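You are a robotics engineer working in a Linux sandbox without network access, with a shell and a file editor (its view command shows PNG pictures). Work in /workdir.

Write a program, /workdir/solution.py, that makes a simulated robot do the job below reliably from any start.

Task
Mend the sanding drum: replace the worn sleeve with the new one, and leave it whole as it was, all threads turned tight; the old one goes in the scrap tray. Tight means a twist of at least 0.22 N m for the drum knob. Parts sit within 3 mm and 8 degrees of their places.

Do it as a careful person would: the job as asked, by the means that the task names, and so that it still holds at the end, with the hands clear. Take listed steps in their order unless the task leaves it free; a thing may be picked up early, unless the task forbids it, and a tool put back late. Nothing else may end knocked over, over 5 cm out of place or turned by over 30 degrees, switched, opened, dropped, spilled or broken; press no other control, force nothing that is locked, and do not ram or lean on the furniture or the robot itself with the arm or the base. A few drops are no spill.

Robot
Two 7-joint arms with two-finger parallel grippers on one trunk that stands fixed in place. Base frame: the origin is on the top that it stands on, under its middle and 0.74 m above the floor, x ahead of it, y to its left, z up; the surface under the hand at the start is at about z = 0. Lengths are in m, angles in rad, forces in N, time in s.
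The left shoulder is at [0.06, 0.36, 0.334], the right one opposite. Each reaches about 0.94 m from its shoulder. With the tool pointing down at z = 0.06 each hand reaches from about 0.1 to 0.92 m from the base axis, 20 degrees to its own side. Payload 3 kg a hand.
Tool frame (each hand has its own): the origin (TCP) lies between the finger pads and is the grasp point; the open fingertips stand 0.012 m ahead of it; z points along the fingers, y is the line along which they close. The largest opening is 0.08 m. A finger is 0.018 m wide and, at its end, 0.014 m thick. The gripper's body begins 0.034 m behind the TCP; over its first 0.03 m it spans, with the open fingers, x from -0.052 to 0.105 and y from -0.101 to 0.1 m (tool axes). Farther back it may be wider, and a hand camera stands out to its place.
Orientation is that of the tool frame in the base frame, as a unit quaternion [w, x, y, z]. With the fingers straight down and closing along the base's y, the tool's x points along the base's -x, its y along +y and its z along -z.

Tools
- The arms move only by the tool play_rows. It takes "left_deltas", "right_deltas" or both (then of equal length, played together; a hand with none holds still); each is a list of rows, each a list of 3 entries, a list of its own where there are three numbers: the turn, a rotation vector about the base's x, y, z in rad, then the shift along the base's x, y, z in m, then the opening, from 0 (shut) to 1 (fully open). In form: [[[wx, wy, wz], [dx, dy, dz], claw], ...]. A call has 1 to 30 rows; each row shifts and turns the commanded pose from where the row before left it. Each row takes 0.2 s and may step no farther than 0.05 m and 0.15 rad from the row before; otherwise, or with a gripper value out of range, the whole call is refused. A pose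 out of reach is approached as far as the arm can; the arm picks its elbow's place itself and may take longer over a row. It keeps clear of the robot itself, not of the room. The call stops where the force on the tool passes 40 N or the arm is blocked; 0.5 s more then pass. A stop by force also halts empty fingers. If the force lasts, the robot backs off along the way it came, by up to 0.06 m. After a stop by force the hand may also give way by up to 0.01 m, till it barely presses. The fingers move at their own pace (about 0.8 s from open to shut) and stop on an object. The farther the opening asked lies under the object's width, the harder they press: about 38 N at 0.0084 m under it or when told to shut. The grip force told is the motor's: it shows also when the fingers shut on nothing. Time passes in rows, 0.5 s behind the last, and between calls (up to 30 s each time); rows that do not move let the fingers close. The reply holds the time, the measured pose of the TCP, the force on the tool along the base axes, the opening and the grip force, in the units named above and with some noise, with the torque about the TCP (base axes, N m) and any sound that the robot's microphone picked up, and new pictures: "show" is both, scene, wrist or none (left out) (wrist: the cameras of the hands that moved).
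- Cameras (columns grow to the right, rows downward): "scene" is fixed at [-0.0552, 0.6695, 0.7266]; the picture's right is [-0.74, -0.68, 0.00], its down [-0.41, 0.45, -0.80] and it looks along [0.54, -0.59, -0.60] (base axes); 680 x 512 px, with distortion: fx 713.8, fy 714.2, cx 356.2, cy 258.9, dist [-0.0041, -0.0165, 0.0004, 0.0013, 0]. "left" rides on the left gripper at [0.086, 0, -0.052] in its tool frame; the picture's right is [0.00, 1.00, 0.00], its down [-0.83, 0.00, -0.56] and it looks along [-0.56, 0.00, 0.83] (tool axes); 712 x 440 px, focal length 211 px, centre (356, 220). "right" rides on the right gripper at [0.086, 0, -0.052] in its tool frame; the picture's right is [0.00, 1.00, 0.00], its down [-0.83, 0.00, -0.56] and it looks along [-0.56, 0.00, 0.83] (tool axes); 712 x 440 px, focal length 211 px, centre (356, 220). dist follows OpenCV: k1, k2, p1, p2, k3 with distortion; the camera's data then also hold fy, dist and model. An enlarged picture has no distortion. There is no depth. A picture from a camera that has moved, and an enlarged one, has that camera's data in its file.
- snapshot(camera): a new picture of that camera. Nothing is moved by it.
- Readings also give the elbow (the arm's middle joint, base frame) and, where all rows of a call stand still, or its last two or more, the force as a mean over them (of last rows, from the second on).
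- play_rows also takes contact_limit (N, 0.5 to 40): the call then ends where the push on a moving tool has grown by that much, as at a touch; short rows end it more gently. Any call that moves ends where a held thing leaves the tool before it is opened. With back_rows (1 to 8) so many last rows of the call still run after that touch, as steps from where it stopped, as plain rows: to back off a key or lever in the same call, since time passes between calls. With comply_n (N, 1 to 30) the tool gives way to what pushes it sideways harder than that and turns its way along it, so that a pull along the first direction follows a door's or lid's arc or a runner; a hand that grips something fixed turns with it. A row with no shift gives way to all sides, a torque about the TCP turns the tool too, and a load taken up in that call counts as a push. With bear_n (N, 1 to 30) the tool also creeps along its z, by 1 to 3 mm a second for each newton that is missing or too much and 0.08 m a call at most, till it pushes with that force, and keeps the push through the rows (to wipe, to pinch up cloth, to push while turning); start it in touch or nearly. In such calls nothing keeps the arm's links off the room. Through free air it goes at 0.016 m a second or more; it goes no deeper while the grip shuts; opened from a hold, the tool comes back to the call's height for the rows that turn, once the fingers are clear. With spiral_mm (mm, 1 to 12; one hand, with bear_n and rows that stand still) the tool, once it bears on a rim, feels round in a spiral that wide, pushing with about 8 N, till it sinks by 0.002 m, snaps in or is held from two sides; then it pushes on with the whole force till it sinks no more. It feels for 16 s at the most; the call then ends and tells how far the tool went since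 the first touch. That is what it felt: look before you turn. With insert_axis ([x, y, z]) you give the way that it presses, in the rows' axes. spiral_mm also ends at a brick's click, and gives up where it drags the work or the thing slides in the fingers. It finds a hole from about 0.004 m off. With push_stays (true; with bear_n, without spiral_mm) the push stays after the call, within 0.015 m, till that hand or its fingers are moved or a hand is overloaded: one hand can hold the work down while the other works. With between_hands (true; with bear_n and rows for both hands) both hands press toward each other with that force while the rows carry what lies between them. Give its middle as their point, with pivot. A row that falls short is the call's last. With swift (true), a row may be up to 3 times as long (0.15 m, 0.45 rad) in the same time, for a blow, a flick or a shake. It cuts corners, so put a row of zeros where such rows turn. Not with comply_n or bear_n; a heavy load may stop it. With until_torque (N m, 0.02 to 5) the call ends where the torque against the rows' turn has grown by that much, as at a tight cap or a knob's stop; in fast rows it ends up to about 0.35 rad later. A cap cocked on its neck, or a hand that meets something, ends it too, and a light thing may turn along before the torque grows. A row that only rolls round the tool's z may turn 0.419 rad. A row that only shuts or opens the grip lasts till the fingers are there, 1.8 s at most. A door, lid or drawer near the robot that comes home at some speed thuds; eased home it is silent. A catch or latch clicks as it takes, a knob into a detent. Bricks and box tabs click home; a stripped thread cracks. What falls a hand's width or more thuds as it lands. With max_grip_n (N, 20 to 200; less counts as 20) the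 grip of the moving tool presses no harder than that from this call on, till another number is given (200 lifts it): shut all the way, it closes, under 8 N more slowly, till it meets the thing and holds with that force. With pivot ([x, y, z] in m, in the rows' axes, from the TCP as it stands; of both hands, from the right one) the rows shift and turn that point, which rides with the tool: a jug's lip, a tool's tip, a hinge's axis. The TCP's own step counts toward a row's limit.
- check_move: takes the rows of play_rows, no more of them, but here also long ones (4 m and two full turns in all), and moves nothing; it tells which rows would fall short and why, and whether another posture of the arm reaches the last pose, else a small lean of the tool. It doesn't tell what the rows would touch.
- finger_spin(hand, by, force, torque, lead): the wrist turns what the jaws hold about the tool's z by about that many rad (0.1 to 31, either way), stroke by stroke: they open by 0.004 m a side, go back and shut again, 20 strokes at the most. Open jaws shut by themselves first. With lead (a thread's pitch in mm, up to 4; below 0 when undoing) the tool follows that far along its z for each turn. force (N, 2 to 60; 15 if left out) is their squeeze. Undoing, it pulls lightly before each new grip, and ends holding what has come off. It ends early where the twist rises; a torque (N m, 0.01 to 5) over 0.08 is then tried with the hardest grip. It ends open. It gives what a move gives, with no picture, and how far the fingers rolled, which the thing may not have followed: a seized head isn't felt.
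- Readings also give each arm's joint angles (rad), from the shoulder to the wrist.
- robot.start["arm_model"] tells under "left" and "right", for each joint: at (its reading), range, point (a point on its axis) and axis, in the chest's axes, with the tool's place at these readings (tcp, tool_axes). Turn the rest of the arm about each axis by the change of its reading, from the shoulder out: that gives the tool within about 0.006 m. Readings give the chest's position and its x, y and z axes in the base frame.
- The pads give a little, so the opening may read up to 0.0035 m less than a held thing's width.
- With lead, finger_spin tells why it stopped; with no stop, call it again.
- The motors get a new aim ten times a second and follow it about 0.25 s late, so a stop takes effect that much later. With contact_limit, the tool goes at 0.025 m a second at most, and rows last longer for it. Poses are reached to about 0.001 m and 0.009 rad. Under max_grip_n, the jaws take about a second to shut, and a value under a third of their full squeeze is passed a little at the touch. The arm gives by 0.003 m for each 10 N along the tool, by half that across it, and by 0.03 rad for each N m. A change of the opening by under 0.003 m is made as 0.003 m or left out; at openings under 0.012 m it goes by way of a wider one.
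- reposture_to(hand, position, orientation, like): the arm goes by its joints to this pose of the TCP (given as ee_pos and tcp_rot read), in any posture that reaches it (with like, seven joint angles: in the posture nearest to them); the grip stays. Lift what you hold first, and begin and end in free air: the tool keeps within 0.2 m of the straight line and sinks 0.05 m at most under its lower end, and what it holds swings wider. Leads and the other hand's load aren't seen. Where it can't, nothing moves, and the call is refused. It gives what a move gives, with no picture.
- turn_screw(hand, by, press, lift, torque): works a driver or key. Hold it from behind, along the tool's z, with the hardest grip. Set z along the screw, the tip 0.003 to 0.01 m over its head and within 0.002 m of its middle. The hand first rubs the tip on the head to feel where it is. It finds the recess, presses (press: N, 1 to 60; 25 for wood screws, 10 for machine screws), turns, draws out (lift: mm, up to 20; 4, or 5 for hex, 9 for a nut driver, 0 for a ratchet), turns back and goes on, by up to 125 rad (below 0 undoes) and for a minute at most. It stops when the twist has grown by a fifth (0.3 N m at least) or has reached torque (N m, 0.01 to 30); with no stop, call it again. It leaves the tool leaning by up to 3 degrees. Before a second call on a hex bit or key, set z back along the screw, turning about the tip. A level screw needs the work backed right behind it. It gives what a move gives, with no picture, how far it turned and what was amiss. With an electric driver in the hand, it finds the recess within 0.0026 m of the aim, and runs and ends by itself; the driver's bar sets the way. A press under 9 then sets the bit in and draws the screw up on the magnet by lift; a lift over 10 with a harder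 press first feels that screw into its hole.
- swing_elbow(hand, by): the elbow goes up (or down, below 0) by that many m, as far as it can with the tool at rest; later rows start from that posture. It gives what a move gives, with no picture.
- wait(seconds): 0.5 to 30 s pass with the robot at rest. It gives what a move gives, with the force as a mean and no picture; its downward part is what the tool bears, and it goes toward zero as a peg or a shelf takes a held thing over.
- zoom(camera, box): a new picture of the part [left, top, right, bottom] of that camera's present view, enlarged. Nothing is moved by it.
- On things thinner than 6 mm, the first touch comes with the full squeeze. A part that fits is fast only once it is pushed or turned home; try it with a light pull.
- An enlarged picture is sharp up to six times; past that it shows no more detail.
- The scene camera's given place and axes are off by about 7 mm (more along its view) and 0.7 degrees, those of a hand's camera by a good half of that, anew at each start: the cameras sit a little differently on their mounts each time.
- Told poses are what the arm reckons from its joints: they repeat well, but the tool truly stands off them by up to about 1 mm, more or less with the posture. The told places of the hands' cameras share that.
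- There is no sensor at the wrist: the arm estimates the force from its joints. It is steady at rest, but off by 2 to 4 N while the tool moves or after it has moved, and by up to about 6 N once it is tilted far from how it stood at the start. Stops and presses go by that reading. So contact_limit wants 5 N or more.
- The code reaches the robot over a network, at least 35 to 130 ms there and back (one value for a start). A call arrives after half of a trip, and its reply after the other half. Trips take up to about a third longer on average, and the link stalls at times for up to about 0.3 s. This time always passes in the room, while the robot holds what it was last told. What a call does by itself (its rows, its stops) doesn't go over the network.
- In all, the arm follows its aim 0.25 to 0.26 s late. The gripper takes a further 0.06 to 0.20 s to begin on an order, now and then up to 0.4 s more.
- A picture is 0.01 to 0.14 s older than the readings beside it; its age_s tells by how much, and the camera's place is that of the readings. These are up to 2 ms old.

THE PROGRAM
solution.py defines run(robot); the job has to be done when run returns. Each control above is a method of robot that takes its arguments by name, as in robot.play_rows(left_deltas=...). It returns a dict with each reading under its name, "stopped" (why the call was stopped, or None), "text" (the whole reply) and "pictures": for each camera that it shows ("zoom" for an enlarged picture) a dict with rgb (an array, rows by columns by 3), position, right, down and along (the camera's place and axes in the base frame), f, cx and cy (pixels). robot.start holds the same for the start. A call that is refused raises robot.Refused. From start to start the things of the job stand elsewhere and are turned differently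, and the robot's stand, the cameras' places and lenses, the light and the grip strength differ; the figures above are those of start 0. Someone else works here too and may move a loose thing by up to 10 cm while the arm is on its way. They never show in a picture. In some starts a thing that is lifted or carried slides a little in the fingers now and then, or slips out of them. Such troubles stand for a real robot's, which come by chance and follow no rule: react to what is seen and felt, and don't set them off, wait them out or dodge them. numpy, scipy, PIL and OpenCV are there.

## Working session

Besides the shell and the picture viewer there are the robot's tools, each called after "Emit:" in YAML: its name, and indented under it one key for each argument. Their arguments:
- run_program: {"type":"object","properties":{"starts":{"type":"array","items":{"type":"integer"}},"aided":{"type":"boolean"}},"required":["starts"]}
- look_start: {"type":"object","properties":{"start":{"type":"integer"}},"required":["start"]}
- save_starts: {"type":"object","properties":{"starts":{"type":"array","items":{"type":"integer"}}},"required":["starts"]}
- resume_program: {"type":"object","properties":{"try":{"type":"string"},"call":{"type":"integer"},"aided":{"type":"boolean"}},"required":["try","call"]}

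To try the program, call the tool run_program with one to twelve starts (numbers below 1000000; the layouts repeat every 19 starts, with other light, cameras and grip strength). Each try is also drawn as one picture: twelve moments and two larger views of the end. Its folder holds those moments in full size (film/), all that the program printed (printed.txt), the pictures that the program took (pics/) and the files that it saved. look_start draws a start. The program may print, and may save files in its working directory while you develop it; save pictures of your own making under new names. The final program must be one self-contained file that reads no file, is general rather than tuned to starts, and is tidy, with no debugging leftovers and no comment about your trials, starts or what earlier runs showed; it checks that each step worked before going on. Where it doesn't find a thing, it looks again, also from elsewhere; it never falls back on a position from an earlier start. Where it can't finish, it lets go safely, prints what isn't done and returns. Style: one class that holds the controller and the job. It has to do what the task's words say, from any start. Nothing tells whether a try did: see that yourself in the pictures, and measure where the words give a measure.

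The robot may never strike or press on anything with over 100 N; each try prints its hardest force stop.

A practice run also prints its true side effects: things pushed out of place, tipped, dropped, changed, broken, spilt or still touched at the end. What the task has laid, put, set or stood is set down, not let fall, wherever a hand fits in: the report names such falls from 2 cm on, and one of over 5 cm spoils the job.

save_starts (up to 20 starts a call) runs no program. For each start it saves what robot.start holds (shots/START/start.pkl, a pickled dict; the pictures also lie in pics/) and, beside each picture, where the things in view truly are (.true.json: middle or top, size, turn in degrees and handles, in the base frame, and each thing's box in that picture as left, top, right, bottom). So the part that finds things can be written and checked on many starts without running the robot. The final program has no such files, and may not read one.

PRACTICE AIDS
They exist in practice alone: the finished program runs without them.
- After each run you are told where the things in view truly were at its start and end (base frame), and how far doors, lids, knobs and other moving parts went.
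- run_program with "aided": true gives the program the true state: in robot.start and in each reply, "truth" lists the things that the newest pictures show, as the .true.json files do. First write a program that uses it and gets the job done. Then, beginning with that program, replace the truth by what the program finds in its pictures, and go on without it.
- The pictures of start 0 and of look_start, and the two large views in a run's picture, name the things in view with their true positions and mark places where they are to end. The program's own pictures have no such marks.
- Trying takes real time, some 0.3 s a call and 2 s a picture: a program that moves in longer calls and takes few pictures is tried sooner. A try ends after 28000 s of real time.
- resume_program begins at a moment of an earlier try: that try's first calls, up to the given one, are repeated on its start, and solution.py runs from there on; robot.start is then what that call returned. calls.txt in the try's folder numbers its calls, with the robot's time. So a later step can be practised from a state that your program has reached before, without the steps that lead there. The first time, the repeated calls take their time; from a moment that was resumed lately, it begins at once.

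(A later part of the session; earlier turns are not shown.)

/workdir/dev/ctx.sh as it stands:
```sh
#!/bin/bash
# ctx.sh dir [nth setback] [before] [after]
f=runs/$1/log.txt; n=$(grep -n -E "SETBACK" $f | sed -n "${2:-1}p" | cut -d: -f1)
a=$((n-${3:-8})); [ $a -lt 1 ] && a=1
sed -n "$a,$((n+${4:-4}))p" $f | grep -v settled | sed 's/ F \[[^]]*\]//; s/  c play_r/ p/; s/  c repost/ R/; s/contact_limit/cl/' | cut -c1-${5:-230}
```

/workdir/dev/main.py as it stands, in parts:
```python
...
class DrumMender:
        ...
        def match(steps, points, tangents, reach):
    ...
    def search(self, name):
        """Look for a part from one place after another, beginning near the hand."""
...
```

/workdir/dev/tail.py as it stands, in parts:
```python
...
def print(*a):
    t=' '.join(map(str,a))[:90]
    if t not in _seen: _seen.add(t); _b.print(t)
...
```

```bash
cd /workdir; d=runs/031_start3006; n=$(grep -n SETBACK $d/log.txt | head -1 | cut -d: -f1); sed -n "$((n-10)),\$p" $d/log.txt | grep -v "  c \(repost\|play_r . *\[\)" | cut -c1-230 | head -70
```

```text
405 sight 35 worn sleeve  1 0.84  ([0.2716, 0.1402, 0.0901], 0.2) d [-0.3 -0.1  0.1] err [-1.4  0.2  0.3] truetilt 0
410   c play_r r {'contact_limit': 7} [0.2713, 0.141, 0.1203] w 0.0576 F [-0.3, -1.2, 1.9] q [1.08, 0.36, 0.04, 2.18, 0.44, 0.72, -2.12] 
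411   c play_r r {'contact_limit': 7} [0.2715, 0.1398, 0.1209] w 0.0576 F [0.6, -1.6, 1.0] q [1.08, 0.35, 0.04, 2.19, 0.44, 0.71, -2.12] 
411   settled [0.1 0.4 0.2] [ 1.  2. -0.] False
411 sight 36 worn sleeve  1 0.82  ([0.2718, 0.14, 0.0899], 0.4) d [ 0.2 -0.2 -0.2] err [-1.1  0.3  0.4] truetilt 0
411   settled [-0.2  0.2  0.1] [ 1.  2. -0.] False
413   c play_r r {'max_grip_n': 20} [0.2715, 0.1398, 0.1208] w 0.0418 F [0.7, -1.7, 0.8] q [1.08, 0.35, 0.04, 2.19, 0.44, 0.71, -2.12] 
418 SETBACK RuntimeError('the worn sleeve slipped out of the fingers') 0
424 map [('drum base', [0.268, 0.14], 45)] missed []
425 sight 37 worn sleeve  2 0.47 FAIL ([0.2699, 0.1389, 0.0935], 0.9) d [ 1.9 -1.1  3.5] err [20.9 11.8 60.6] truetilt 32
425 sight 38 worn sleeve  2 0.39 FAIL ([0.2707, 0.1366, 0.1624], 5.4) d [ 2.7 -3.4 -0.6] err [20.4  9.6 -8.3] truetilt 32
432 map [('drum base', [0.264, 0.136], 40), ('spares board', [0.332, 0.36], 9)] missed ['scrap tray']
432 sight 39 worn sleeve  11 0.52  ([0.2984, 0.1406, 0.0224], 83.7) d [ -4.1   3.5 -19.6] err [-14.8   3.8 131.6] truetilt 32
432 sight 40 worn sleeve  11 0.48 FAIL ([0.3372, 0.1654, 0.0155], 71.5) d [  1.8  -4.3 -26.5] err [-59.8  -6.  138.4] truetilt 32
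432 sight 41 worn sleeve  11 0.55  ([0.3807, 0.1853, 0.0159], 71.4) d [ 21.2   9.4 -26.1] err [-104.7  -22.6  138. ] truetilt 32
458 sight 42 worn sleeve  1 0.32 FAIL ([0.3792, 0.1843, 0.0124], 67.5) d [-1.5 -1.  -3.4] err [  14.6 -103.9  141.7] truetilt 32
462 map [('spares board', [0.332, 0.364], 9)] missed ['drum base', 'scrap tray']
462 sight 43 worn sleeve  11 0.47 FAIL ([-0.0099, 0.5196, 0.0139], 90.6) d [-14.2  16.1 -28.1] err [-372.3  327.1  137. ] truetilt 32
462 sight 44 worn sleeve  11 0.48 FAIL ([0.2976, 0.1865, 0.0313], 96.9) d [  6.8   0.3 -10.7] err [-60.7  -2.4 122.3] truetilt 32
462 sight 45 worn sleeve  11 0.45 FAIL ([0.5208, 0.6181, 0.0281], 86.1) d [ 24.8  32.9 -13.9] err [-506.4 -195.7  122.7] truetilt 32
483 map [('drum base', [0.272, 0.14], 40), ('scrap tray', [0.348, -0.148], 70)] missed ['spares board']
483 sight 46 worn sleeve  11 0.38 FAIL ([-0.054, -0.2205, 0.0306], 85.6) d [-37.  -37.6 -11.4] err [-489.2  -35.   120.3] truetilt 32
483 sight 47 worn sleeve  11 0.53  ([0.1363, -0.357, 0.0172], 88.1) d [ -2.8 -37.7 -24.8] err [-468.6  198.3  134. ] truetilt 32
483 sight 48 worn sleeve  11 0.66  ([-0.0699, 0.0216, 0.0254], 90.1) d [-36.6 -10.8 -16.6] err [-316.1 -204.9  126.4] truetilt 32
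505 map [('drum base', [0.268, 0.14], 45)] missed []
509 sight 49 worn sleeve  2 0.55  ([0.274, 0.1377, 0.0951], 3.8) d [ 6.  -2.3  5.1] err [-17.7   9.7  58.9] truetilt 32
509 TAKE worn sleeve right [0.274 0.138 0.126] lean 0.3 yaw 2.62
520 sight 50 worn sleeve  1 0.53  ([0.2697, 0.1392, 0.0861], 2.1) d [-4.2  1.4 -9. ] err [-3.4  0.4 72.1] truetilt 32
525   c play_r r {'contact_limit': 7} [0.2693, 0.1404, 0.1654] w 0.0579 F [-1.5, -0.3, 1.6] q [1.02, 0.24, 0.1, 2.24, 0.43, 0.7, -1.83] ['stopped in row 8 (right hand): the force on the tool changed by as much as was asked; the co
525   settled [-15.2  -0.9 -45.8] [-5.  7.  5.] True
525 SETBACK RuntimeError('something is in the way to the worn sleeve') 1
525 TAKE worn sleeve right [0.27  0.139 0.117] lean 0.3 yaw -3.14
532 sight 51 worn sleeve  1 0.43 FAIL ([0.2678, 0.139, 0.0842], 0.4) d [-1.9 -0.1 -1.9] err [ -1.4 -12.9  73.5] truetilt 33
540 map [('drum base', [0.268, 0.14], 45)] missed []
542 sight 52 worn sleeve  2 0.46 FAIL ([0.2672, 0.1374, 0.0973], 4.7) d [-0.8 -2.6  7.3] err [23.4 11.5 56.9] truetilt 33
542 sight 53 worn sleeve  2 0.42 FAIL ([0.2718, 0.1358, 0.1623], 6.1) d [ 3.8 -4.2 -0.7] err [19.2  9.9 -8.2] truetilt 33
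547 map [('drum base', [0.268, 0.144], 45), ('scrap tray', [0.356, -0.14], 65), ('spares board', [0.332, 0.36], 9)] missed []
547 sight 54 worn sleeve  11 0.62  ([0.32, 0.1325, 0.0206], 92.3) d [ -4.4   6.6 -21.4] err [-54.7   5.9 125.1] truetilt 33
547 sight 55 worn sleeve  11 0.62  ([0.3754, 0.0948, 0.0239], 92.1) d [ 13.7 -14.1 -18.1] err [-108.3  -31.8  110.8] truetilt 33
547 sight 56 worn sleeve  11 0.61  ([0.4732, 0.2602, 0.0253], 85.4) d [ 11.1   0.7 -16.7] err [-204.3  133.4   90.7] truetilt 33
568 sight 57 worn sleeve  1 0.48 FAIL ([0.3206, 0.137, 0.0189], 84.8) d [ 0.6  4.5 -1.7] err [ 27.7  15.2 135.1] truetilt 33
575 sight 58 worn sleeve  1 0.37 FAIL ([0.3656, 0.093, 0.0223], 97.5) d [-9.7 -1.9 -1.6] err [  6.9 -81.7 131.5] truetilt 33
580 sight 59 worn sleeve  1 0.29 FAIL ([0.491, 0.2622, 0.0242], 86.0) d [17.8  2.  -1.1] err [-171.2  171.5  129.1] truetilt 33
587 map [('spares board', [0.332, 0.364], 9)] missed ['drum base', 'scrap tray']
587 sight 60 worn sleeve  11 0.59  ([0.292, 0.5614, 0.0263], 87.4) d [ 12.2  27.  -15.7] err [-390.  -193.2  128.5] truetilt 33
587 sight 61 worn sleeve  11 0.61  ([0.265, 0.1842, 0.0247], 90.9) d [ -4.8   7.3 -17.3] err [-63.6  -2.2 129.4] truetilt 33
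587 sight 62 worn sleeve  11 0.39 FAIL ([-0.0388, 0.5568, 0.0227], 85.5) d [-13.5  42.4 -19.3] err [-532.1  105.5  131.7] truetilt 33
605 map [('drum base', [0.272, 0.144], 40), ('scrap tray', [0.348, -0.148], 70)] missed ['spares board']
605 sight 63 worn sleeve  11 0.50 FAIL ([-0.0866, 0.1215, 0.0307], 125.0) d [-44.4  -1.8 -11.3] err [-315.7 -207.3  123.1] truetilt 33
605 sight 64 worn sleeve  11 0.42 FAIL ([-0.0127, -0.0585, 0.0262], 80.7) d [-23.   -7.5 -15.8] err [-354.9  -16.7  128. ] truetilt 33
605 sight 65 worn sleeve  11 0.51  ([0.2413, 0.0989, 0.0315], 96.1) d [  2.1   6.4 -10.5] err [-56.3  -5.5 122.6] truetilt 33
624 sight 66 worn sleeve  1 0.00 FAIL ([0.2463, 0.1012, 0.0315], 91.6) d [5.  2.3 0.1] err [ -8.   50.4 122.5] truetilt 33
629 map [] missed ['drum base']
633 sight 67 worn sleeve  2 0.58  ([0.2765, 0.1357, 0.1013], 5.9) d [ 4.5 -8.3 11.3] err [-15.8   7.9  52.7] truetilt 33
633 SETBACK RuntimeError('the worn sleeve was not where it was expected') 2
633 TAKE worn sleeve right [0.279 0.134 0.132] lean 0.3 yaw -0.55
643 sight 68 worn sleeve  1 0.50  ([0.2741, 0.1362, 0.101], 11.3) d [-2.5  0.5 -0.2] err [ 2.3  2.9 55. ] truetilt 32
647   c play_r r {'contact_limit': 7} [0.2769, 0.1354, 0.1666] w 0.0579 F [-1.0, -0.8, 0.4] q [1.06, 0.23, 0.04, 2.25, 0.46, 0.7, 1.28] ['stopped in row 9 (right hand): the force on the tool changed by as much as was asked; the co
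647   settled [ 10.6   0.8 -33.1] [ 6.  1. -4.] True
647 SETBACK RuntimeError('something is in the way to the worn sleeve') 3
647 TAKE worn sleeve right [0.279 0.132 0.131] lean 0.2 yaw 2.43
656 sight 69 worn sleeve  1 0.47 FAIL ([0.2733, 0.1416, 0.1033], 14.8) d [-0.7  5.4  2.3] err [ 0.3 17.9 51.8] truetilt 32
663 map [] missed ['drum base']
665 sight 70 worn sleeve  2 0.50 FAIL ([0.2694, 0.1408, 0.0931], 2.8) d [-2.6 -3.2  3.1] err [ 12.8 -18.3  61. ] truetilt 32
665 sight 71 worn sleeve  2 0.48 FAIL ([0.2618, 0.1458, 0.1587], 13.4) d [-10.2   1.8  -4.3] err [ 18.9 -11.6  -4.7] truetilt 32
670 map [('drum base', [0.268, 0.136], 40), ('scrap tray', [0.356, -0.144], 65), ('spares board', [0.332, 0.36], 9)] missed []
670 sight 72 worn sleeve  11 0.52  ([0.2845, 0.1252, 0.0185], 94.1) d [  4.3   4.6 -23.5] err [ 12.4 -35.7 135.4] truetilt 32
670 sight 73 worn sleeve  11 0.71  ([0.4719, 0.4395, 0.0364], 90.3) d [26.2 41.8 -5.6] err [-306.5  143.8  119. ] truetilt 32
670 sight 74 worn sleeve  11 0.51  ([0.4896, 0.4438, 0.0399], 4.8) d [-3.5 11.  -2.1] err [-324.   138.8  115.7] truetilt 32
689 sight 75 worn sleeve  1 0.15 FAIL ([0.4795, 0.4439, 0.028], 84.9) d [ 7.6  4.5 -8.5] err [-170.2 -251.6  209.9] truetilt 32
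```

View /workdir/runs/031_start3006/film.png

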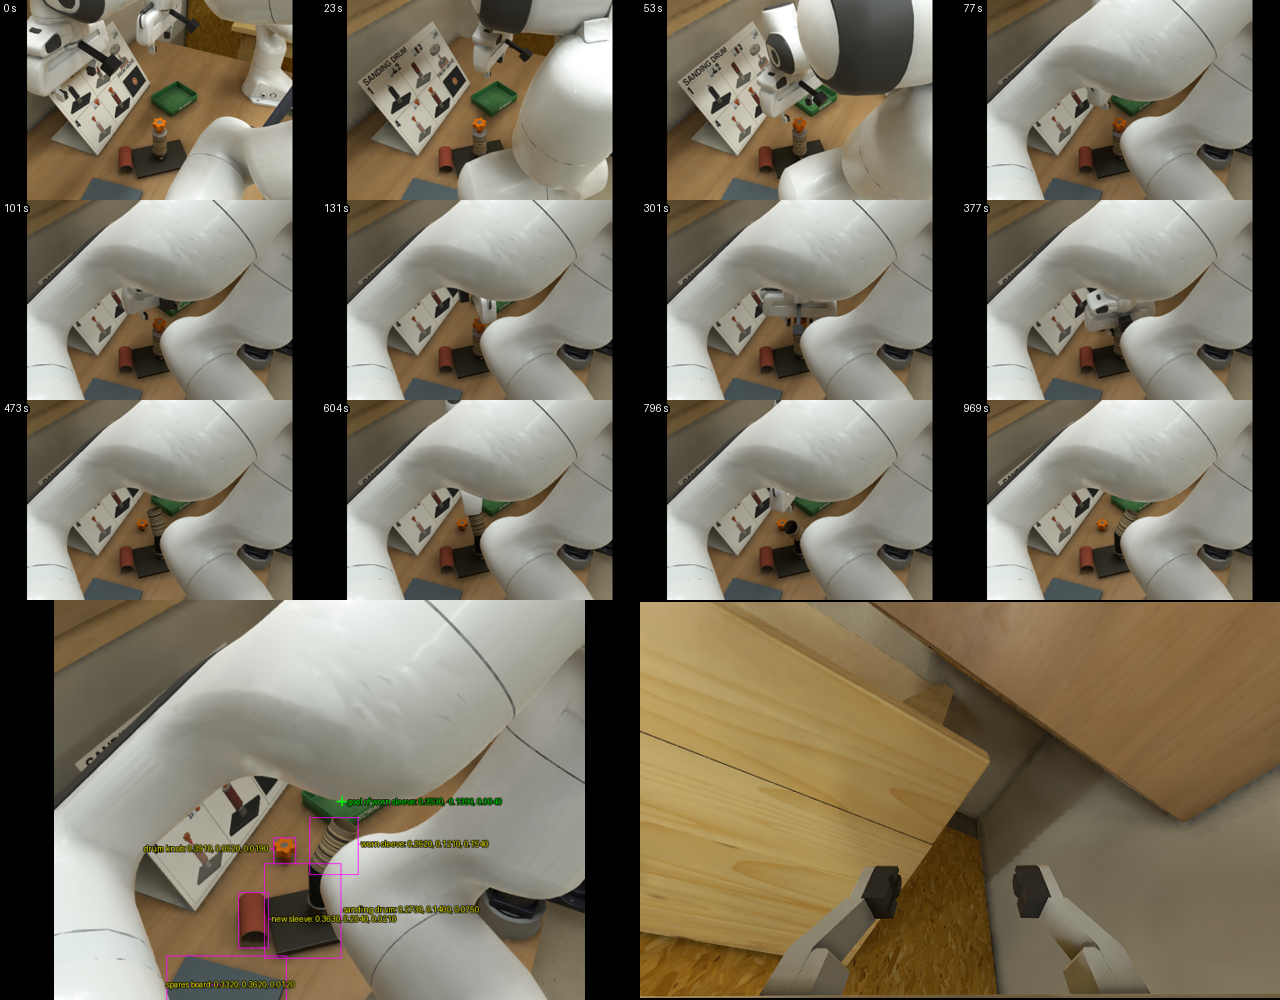

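```bash
cd /workdir; grep SETBACK runs/031_start3006/log.txt | cut -c1-110 | tail -11; cat > dev/sc.py <<'EOF'
import re,glob,sys,numpy as np,collections
R=collections.defaultdict(list)
for f in sum([glob.glob(p+'/log.txt') for p in sys.argv[1:]],[]):
    for l in open(f):
        m=re.match(r'\d+ sight (\d+) (knob|clamp disc|worn sleeve|new sleeve|spindle) (held)? ?(\d+) (-?[\d.]+) (FAIL)?.*err \[(.*)\] truetilt',l)
        if m:
            e=np.linalg.norm([float(x) for x in m[7].split()]); 
            if float(m[5])>0: R[m[2],'held' if m[3] else 'one' if m[4]=='1' else 'many'].append((float(m[5]),e,f.split('/')[1],m[1]))
for k,v in sorted(R.items()):
    t=sorted(x for x in v if x[1]<12); f=sorted((x for x in v if x[1]>=12),reverse=True)
    print(k,len(t),'true',[f'{x[0]:.2f}' for x in t[:7]],'med',t[len(t)//2][0] if t else '','| false',len(f),[f'{x[0]:.2f}' for x in f[:8]])
EOF
python3 dev/sc.py "runs/01[89]*" "runs/02*" "runs/03*"
```

```text
647 SETBACK RuntimeError('something is in the way to the worn sleeve') 3
796 SETBACK RuntimeError('the worn sleeve was not where it was expected') 4
818 SETBACK RuntimeError('the worn sleeve was not where it was expected') 5
840 SETBACK RuntimeError('the worn sleeve was not where it was expected') 6
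861 SETBACK RuntimeError('the worn sleeve was not where it was expected') 7
874 SETBACK RuntimeError('the worn sleeve was not where it was expected') 8
886 SETBACK RuntimeError('something is in the way to the worn sleeve') 9
902 SETBACK RuntimeError('something is in the way to the worn sleeve') 10
918 SETBACK RuntimeError('something is in the way to the worn sleeve') 11
945 SETBACK RuntimeError('the worn sleeve was not where it was expected') 12
956 SETBACK RuntimeError('something is in the way to the worn sleeve') 13
('clamp disc', 'held') 84 true ['0.71', '0.71', '0.73', '0.74', '0.74', '0.74', '0.74'] med 0.79 | false 0 []
('clamp disc', 'many') 10 true ['0.84', '0.85', '0.87', '0.87', '0.87', '0.88', '0.88'] med 0.88 | false 17 ['0.69', '0.68', '0.66', '0.66', '0.66', '0.65', '0.65', '0.65']
('clamp disc', 'one') 305 true ['0.74', '0.75', '0.75', '0.76', '0.76', '0.76', '0.76'] med 0.86 | false 1 ['0.44']
('knob', 'held') 81 true ['0.69', '0.72', '0.72', '0.73', '0.73', '0.73', '0.73'] med 0.76 | false 0 []
('knob', 'many') 101 true ['0.50', '0.72', '0.77', '0.77', '0.77', '0.78', '0.78'] med 0.81 | false 0 []
('knob', 'one') 1427 true ['0.68', '0.69', '0.69', '0.71', '0.71', '0.71', '0.72'] med 0.81 | false 2 ['0.80', '0.80']
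('new sleeve', 'held') 61 true ['0.71', '0.76', '0.76', '0.77', '0.79', '0.79', '0.79'] med 0.82 | false 0 []
('new sleeve', 'many') 64 true ['0.54', '0.55', '0.70', '0.71', '0.71', '0.71', '0.71'] med 0.88 | false 7 ['0.57', '0.44', '0.42', '0.37', '0.33', '0.31', '0.29']
('new sleeve', 'one') 253 true ['0.35', '0.53', '0.54', '0.72', '0.74', '0.78', '0.79'] med 0.89 | false 4 ['0.63', '0.41', '0.38', '0.38']
('spindle', 'one') 79 true ['0.81', '0.81', '0.83', '0.83', '0.83', '0.83', '0.84'] med 0.88 | false 0 []
('worn sleeve', 'held') 43 true ['0.77', '0.78', '0.79', '0.79', '0.80', '0.80', '0.80'] med 0.84 | false 0 []
('worn sleeve', 'many') 2 true ['0.42', '0.84'] med 0.84 | false 43 ['0.71', '0.66', '0.62', '0.62', '0.61', '0.61', '0.59', '0.58']
('worn sleeve', 'one') 169 true ['0.72', '0.74', '0.75', '0.77', '0.77', '0.77', '0.78'] med 0.86 | false 23 ['0.56', '0.54', '0.53', '0.53', '0.51', '0.50', '0.49', '0.49']
```

```bash
cd /workdir; dev/ctx.sh 031_start3004 1 5 16 200 | grep -v "^[0-9]*  R"; echo; dev/ctx.sh 031_start3009 3 5 12 200 | grep -v "^[0-9]*  R"
```

```text
557  p l  [0.3604, -0.1014, 0.0727] w 0.0585 q [0.95, 0.45, 0.04, 2.21, -0.04, 0.48, -0.55] 
557 sight 48 clamp disc  1 0.85  ([0.3603, -0.1008, 0.0048], 0.3) d [0.1 0.2 0.1] err [ 0.2  0.3 -0.8] truetilt 0
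558  p l  [0.3606, -0.1005, 0.0728] w 0.0585 q [0.94, 0.45, 0.04, 2.21, -0.03, 0.49, -0.56] 
562  p l {'cl': 7} [0.3607, -0.1013, 0.0199] w 0.0585 q [0.95, 0.58, 0.04, 2.18, -0.06, 0.38, -0.54] ['stopped in row 15 (left hand): the force on the tool changed by as much as was asked; the command
562 SETBACK RuntimeError('something is in the way to the clamp disc') 0
562 TAKE clamp disc left [ 0.36  -0.101  0.014] lean 0.0 yaw 0.0
563  p l  [0.3595, -0.1008, 0.0201] w 0.0581 q [0.95, 0.58, 0.04, 2.18, -0.06, 0.38, -0.54] 
566  p l  [0.3601, -0.1002, 0.1735] w 0.0585 q [0.91, 0.23, 0.08, 2.22, -0.03, 0.69, -0.56] 
570  p l  [0.3606, -0.1014, 0.0732] w 0.0585 q [0.99, 0.45, 0.0, 2.21, 0.0, 0.48, 0.99] 
570 sight 49 clamp disc  1 0.00 FAIL ([0.3648, -0.0997, 0.0059], 0.7) d [4.5 1.1 1.1] err [52.3 -5.6 -1.6] truetilt 0
572  p l  [0.3599, -0.1003, 0.1473] w 0.0585 q [0.98, 0.28, 0.01, 2.22, 0.0, 0.63, 0.99] 
574  p l  [0.3307, -0.1016, 0.2608] w 0.0585 q [1.0, 0.05, 0.04, 2.21, 0.0, 0.89, 1.04] 
574 map [('drum base', [0.26, -0.016], 70), ('scrap tray', [0.32, -0.256], 95), ('spares board', [0.276, 0.224], 9)] missed []
574 sight 50 clamp disc  21 0.61  ([0.6958, 0.3327, 0.009], 33.9) d [-22.4  -8.4   1. ] err [-277.1  427.8   -5.5] truetilt 0
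574 sight 51 clamp disc  21 0.65  ([0.6837, -0.4613, 0.0189], 34.2) d [-35.2  28.9  10.9] err [-268.1 -366.3  -15.4] truetilt 0
574 sight 52 clamp disc  21 0.88  ([0.4164, -0.094, 0.0054], 1.2) d [-1.9  0.4 -2.6] err [ 0.6 -0.  -1.4] truetilt 0
589  p l  [0.3305, -0.1022, 0.2794] w 0.0585 q [1.0, 0.02, 0.04, 2.18, 0.0, 0.94, 1.04] 

596 map [] missed ['drum base', 'scrap tray', 'spares board']
596 sight 52 new sleeve  11 0.71  ([0.4505, -0.3661, 0.0367], 3.5) d [15.4 -0.1 -5.3] err [ 3.5 -0.1  1.3] truetilt 0
604  p r  [0.4498, -0.366, 0.2262] w 0.0581 q [-0.04, -0.31, 0.02, 2.71, 0.01, 0.74, 1.48] 
604 sight 53 new sleeve  1 0.87  ([0.4533, -0.3658, 0.0381], 0.2) d [2.8 0.3 1.4] err [ 0.2 -0.6 -0.1] truetilt 0
604 SETBACK RuntimeError('the new sleeve was not where it was expected') 2
604 TAKE new sleeve right [ 0.453 -0.366  0.069] lean 0.3 yaw 1.57
608  p r  [0.4499, -0.3661, 0.2263] w 0.0581 q [-0.04, -0.31, 0.02, 2.71, 0.01, 0.74, 1.48] 
615  p r  [0.4525, -0.3659, 0.1289] w 0.0581 q [-0.01, -0.01, -0.05, 2.7, 0.59, 0.55, -2.15] 
615 sight 54 new sleeve  1 0.91  ([0.4531, -0.3662, 0.0383], 0.3) d [-0.3 -0.4  0.2] err [ 0.1  0.9 -0.4] truetilt 0
616  p r  [0.4535, -0.3665, 0.1291] w 0.0581 q [-0.02, -0.01, -0.05, 2.7, 0.6, 0.56, -2.17] 
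620  p r {'cl': 7} [0.4536, -0.3659, 0.0692] w 0.0581 q [-0.02, 0.19, -0.0, 2.66, 0.8, 0.42, -2.35] 
620 sight 55 new sleeve  1 0.87  ([0.4532, -0.3657, 0.038], 0.8) d [ 0.1  0.5 -0.3] err [-0.3  0.8  0.1] truetilt 0
622  p r {'max_grip_n': 20} [0.4533, -0.3658, 0.0692] w 0.0415 q [-0.02, 0.19, -0.0, 2.66, 0.8, 0.42, -2.35] 
625  p r  [0.4533, -0.366, 0.253] w 0.0415 q [-0.11, -0.33, -0.0, 2.65, 0.38, 0.9, -1.93] 
```

```bash
cd /workdir; for f in runs/01[89]*/log.txt runs/02*/log.txt runs/03*/log.txt; do grep -H "sight [0-9]* \(new sleeve\|knob\)  [0-9]* 0.[3-6]" $f | grep -v "err \[ *-\?[0-9][0-9]" | grep -v " 0.6[89]" | cut -c6-190; done | head -12; python3 - <<'EOF'
import glob,re
for f in sorted(glob.glob('/workdir/runs/01[6-9]*/log.txt')+glob.glob('/workdir/runs/0[23]*/log.txt')):
    L=open(f).read().split('\n')
    for i,l in enumerate(L):
        if 'slipped out' in l:
            j=i-1
            while j>0 and not('max_grip_n' in L[j] or 'c finger' in L[j]): j-=1
            g=lambda s:re.search(r'\] ?|$',s) and re.search(r'\[([-\d., ]+)\] w',s)
            cs=[x for x in L[j:i] if '  c ' in x]
            k=next((n for n,x in enumerate(cs) if 'left the tool' in x or re.search(r' w 0.00',x)),len(cs)-1)
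            print(f.split('/')[3][0:],re.search(r'the (.*) slipped',l)[1][:6],'call',k,cs[k].split()[2],'from',g(cs[0])[1].split(', ')[2],'at',g(cs[k])[1].split(', ')[2], end=' ; ')
EOF
```

```text
020_start15/log.txt:436 sight 39 new sleeve  1 0.38 FAIL ([0.3297, 0.2199, 0.0456], 4.3) d [ 9.8  8.1 -1.7] err [ 6.3 29.2  1.4] truetilt 0
020_start9/log.txt:731 sight 73 new sleeve  11 0.54  ([0.3558, -0.4545, 0.0281], 81.2) d [  9.8   3.9 -13.9] err [-6.3  0.9 -7.1] truetilt 90
021_start12/log.txt:531 sight 42 new sleeve  1 0.53  ([0.4201, -0.3863, 0.0375], 0.2) d [ 0.  -2.2  1. ] err [-0.5 -0.4 -1.3] truetilt 0
021_start6/log.txt:588 sight 49 new sleeve  1 0.54  ([0.2313, -0.0851, 0.0522], 0.2) d [ 0.2  0.5 -0.1] err [ 0.8 -0.6 -0.1] truetilt 0
022_start4/log.txt:388 sight 36 knob  12 0.50  ([0.1153, 0.0722, 0.0185], 67.1) d [-2.3  2.6 -4. ] err [-0.4 -0.1 -2.5] truetilt 68
031_start3006/log.txt:115 sight 19 new sleeve  11 0.55  ([0.3695, 0.2072, 0.0167], 90.3) d [  0.8  32.8 -25.3] err [-4.1 -0.9  4.3] truetilt 90
031_start3009/log.txt:590 sight 51 new sleeve  1 0.35 FAIL ([0.4539, -0.3683, 0.0371], 2.7) d [ 3.4 -7.8 -0.7] err [-0.9 -0.9 -2.1] truetilt 0
019_start1 new sl call 1 play_r from 0.078 at 0.1544 ; 019_start2 clamp  call 4 play_r from 0.1415 at 0.0909 ; 019_start4 worn s call 1 play_r from 0.1208 at 0.2084 ; 020_start9 new sl call 2 repost from 0.079 at 0.1763 ; 020_start9 new sl call 4 repost from 0.0258 at 0.1176 ; 021_start6 new sl call 5 repost from 0.0692 at 0.2408 ; 021_start6 clamp  call 1 play_r from 0.013 at 0.0996 ; 021_start7 knob call 1 play_r from 0.1787 at 0.2268 ; 022_start4 knob call 1 play_r from 0.1778 at 0.2272 ; 022_start4 clamp  call 1 play_r from 0.013 at 0.1182 ; 022_start7 knob call 1 play_r from 0.1788 at 0.2272 ; 022_start7 worn s call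 1 play_r from 0.1206 at 0.232 ; 022_start7 clamp  call 1 play_r from 0.0135 at 0.097 ; 031_start3006 worn s call 1 play_r from 0.1208 at 0.2541 ; 031_start3007 new sl call 2 repost from 0.0775 at 0.1482 ; 031_start3007 clamp  call 1 play_r from 0.0132 at 0.1199 ; 031_start3009 new sl call 5 repost from 0.0775 at 0.2395 ; 031_start3009 new sl call 1 play_r from 0.027 at 0.1542 ; 
```

```bash
cd /workdir; python3 - <<'EOF'
import cv2,numpy as np
fs=['021_start12/s042','021_start6/s049','031_start3009/s051','022_start4/s036','020_start9/s073','031_start3006/s038']
cv2.imwrite('/tmp/v.png',np.vstack([np.hstack([cv2.resize(cv2.imread(f'runs/{f}.jpg'),(400,400)) for f in fs[i:i+3]]) for i in (0,3)]))
EOF
grep -n -B12 "sight 51 new" runs/031_start3009/log.txt | cut -c1-200 | tail -9
```

```text
319-584 sight 50 new sleeve held 1 0.77  ([0.4474, -0.3591, 0.0675], 7.0) d [-2.5  1.2 -3.8] err [-2.5 -0.7  0.1] truetilt 8
320-585   c play_r r  [0.4505, -0.3602, 0.1068] w 0.0411 F [-2.5, 0.3, 4.4] q [-0.42, 0.72, -0.0, 2.04, 0.8, 1.84, 0.26] 
321-585   settled [-0.  -0.4 -0.2] [ 1. -1.  1.] False
322-585 LOWER new sleeve table [ 0.4497 -0.3604  0.0714] hold [-35.4  -0.9   0.1] [ 0.99 -0.    0.12]
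323-588   c play_r r {'contact_limit': 6} [0.4513, -0.3604, 0.0732] w 0.0411 F [-2.1, 0.5, 4.4] q [-0.42, 0.81, -0.0, 1.99, 0.8, 1.82, 0.24] ['stopped in row 10 (right hand): the force on the tool cha
324-588 lowered short -3.6
325-589   c play_r r  [0.4513, -0.3604, 0.0731] w 0.0581 F [-2.1, 0.6, 3.1] q [-0.42, 0.81, -0.0, 1.99, 0.8, 1.82, 0.24] 
326-590   c play_r r  [0.451, -0.3598, 0.1326] w 0.0581 F [-1.6, 0.1, 3.4] q [-0.42, 0.65, -0.0, 2.07, 0.81, 1.87, 0.29] 
327:590 sight 51 new sleeve  1 0.35 FAIL ([0.4539, -0.3683, 0.0371], 2.7) d [ 3.4 -7.8 -0.7] err [-0.9 -0.9 -2.1] truetilt 0
```

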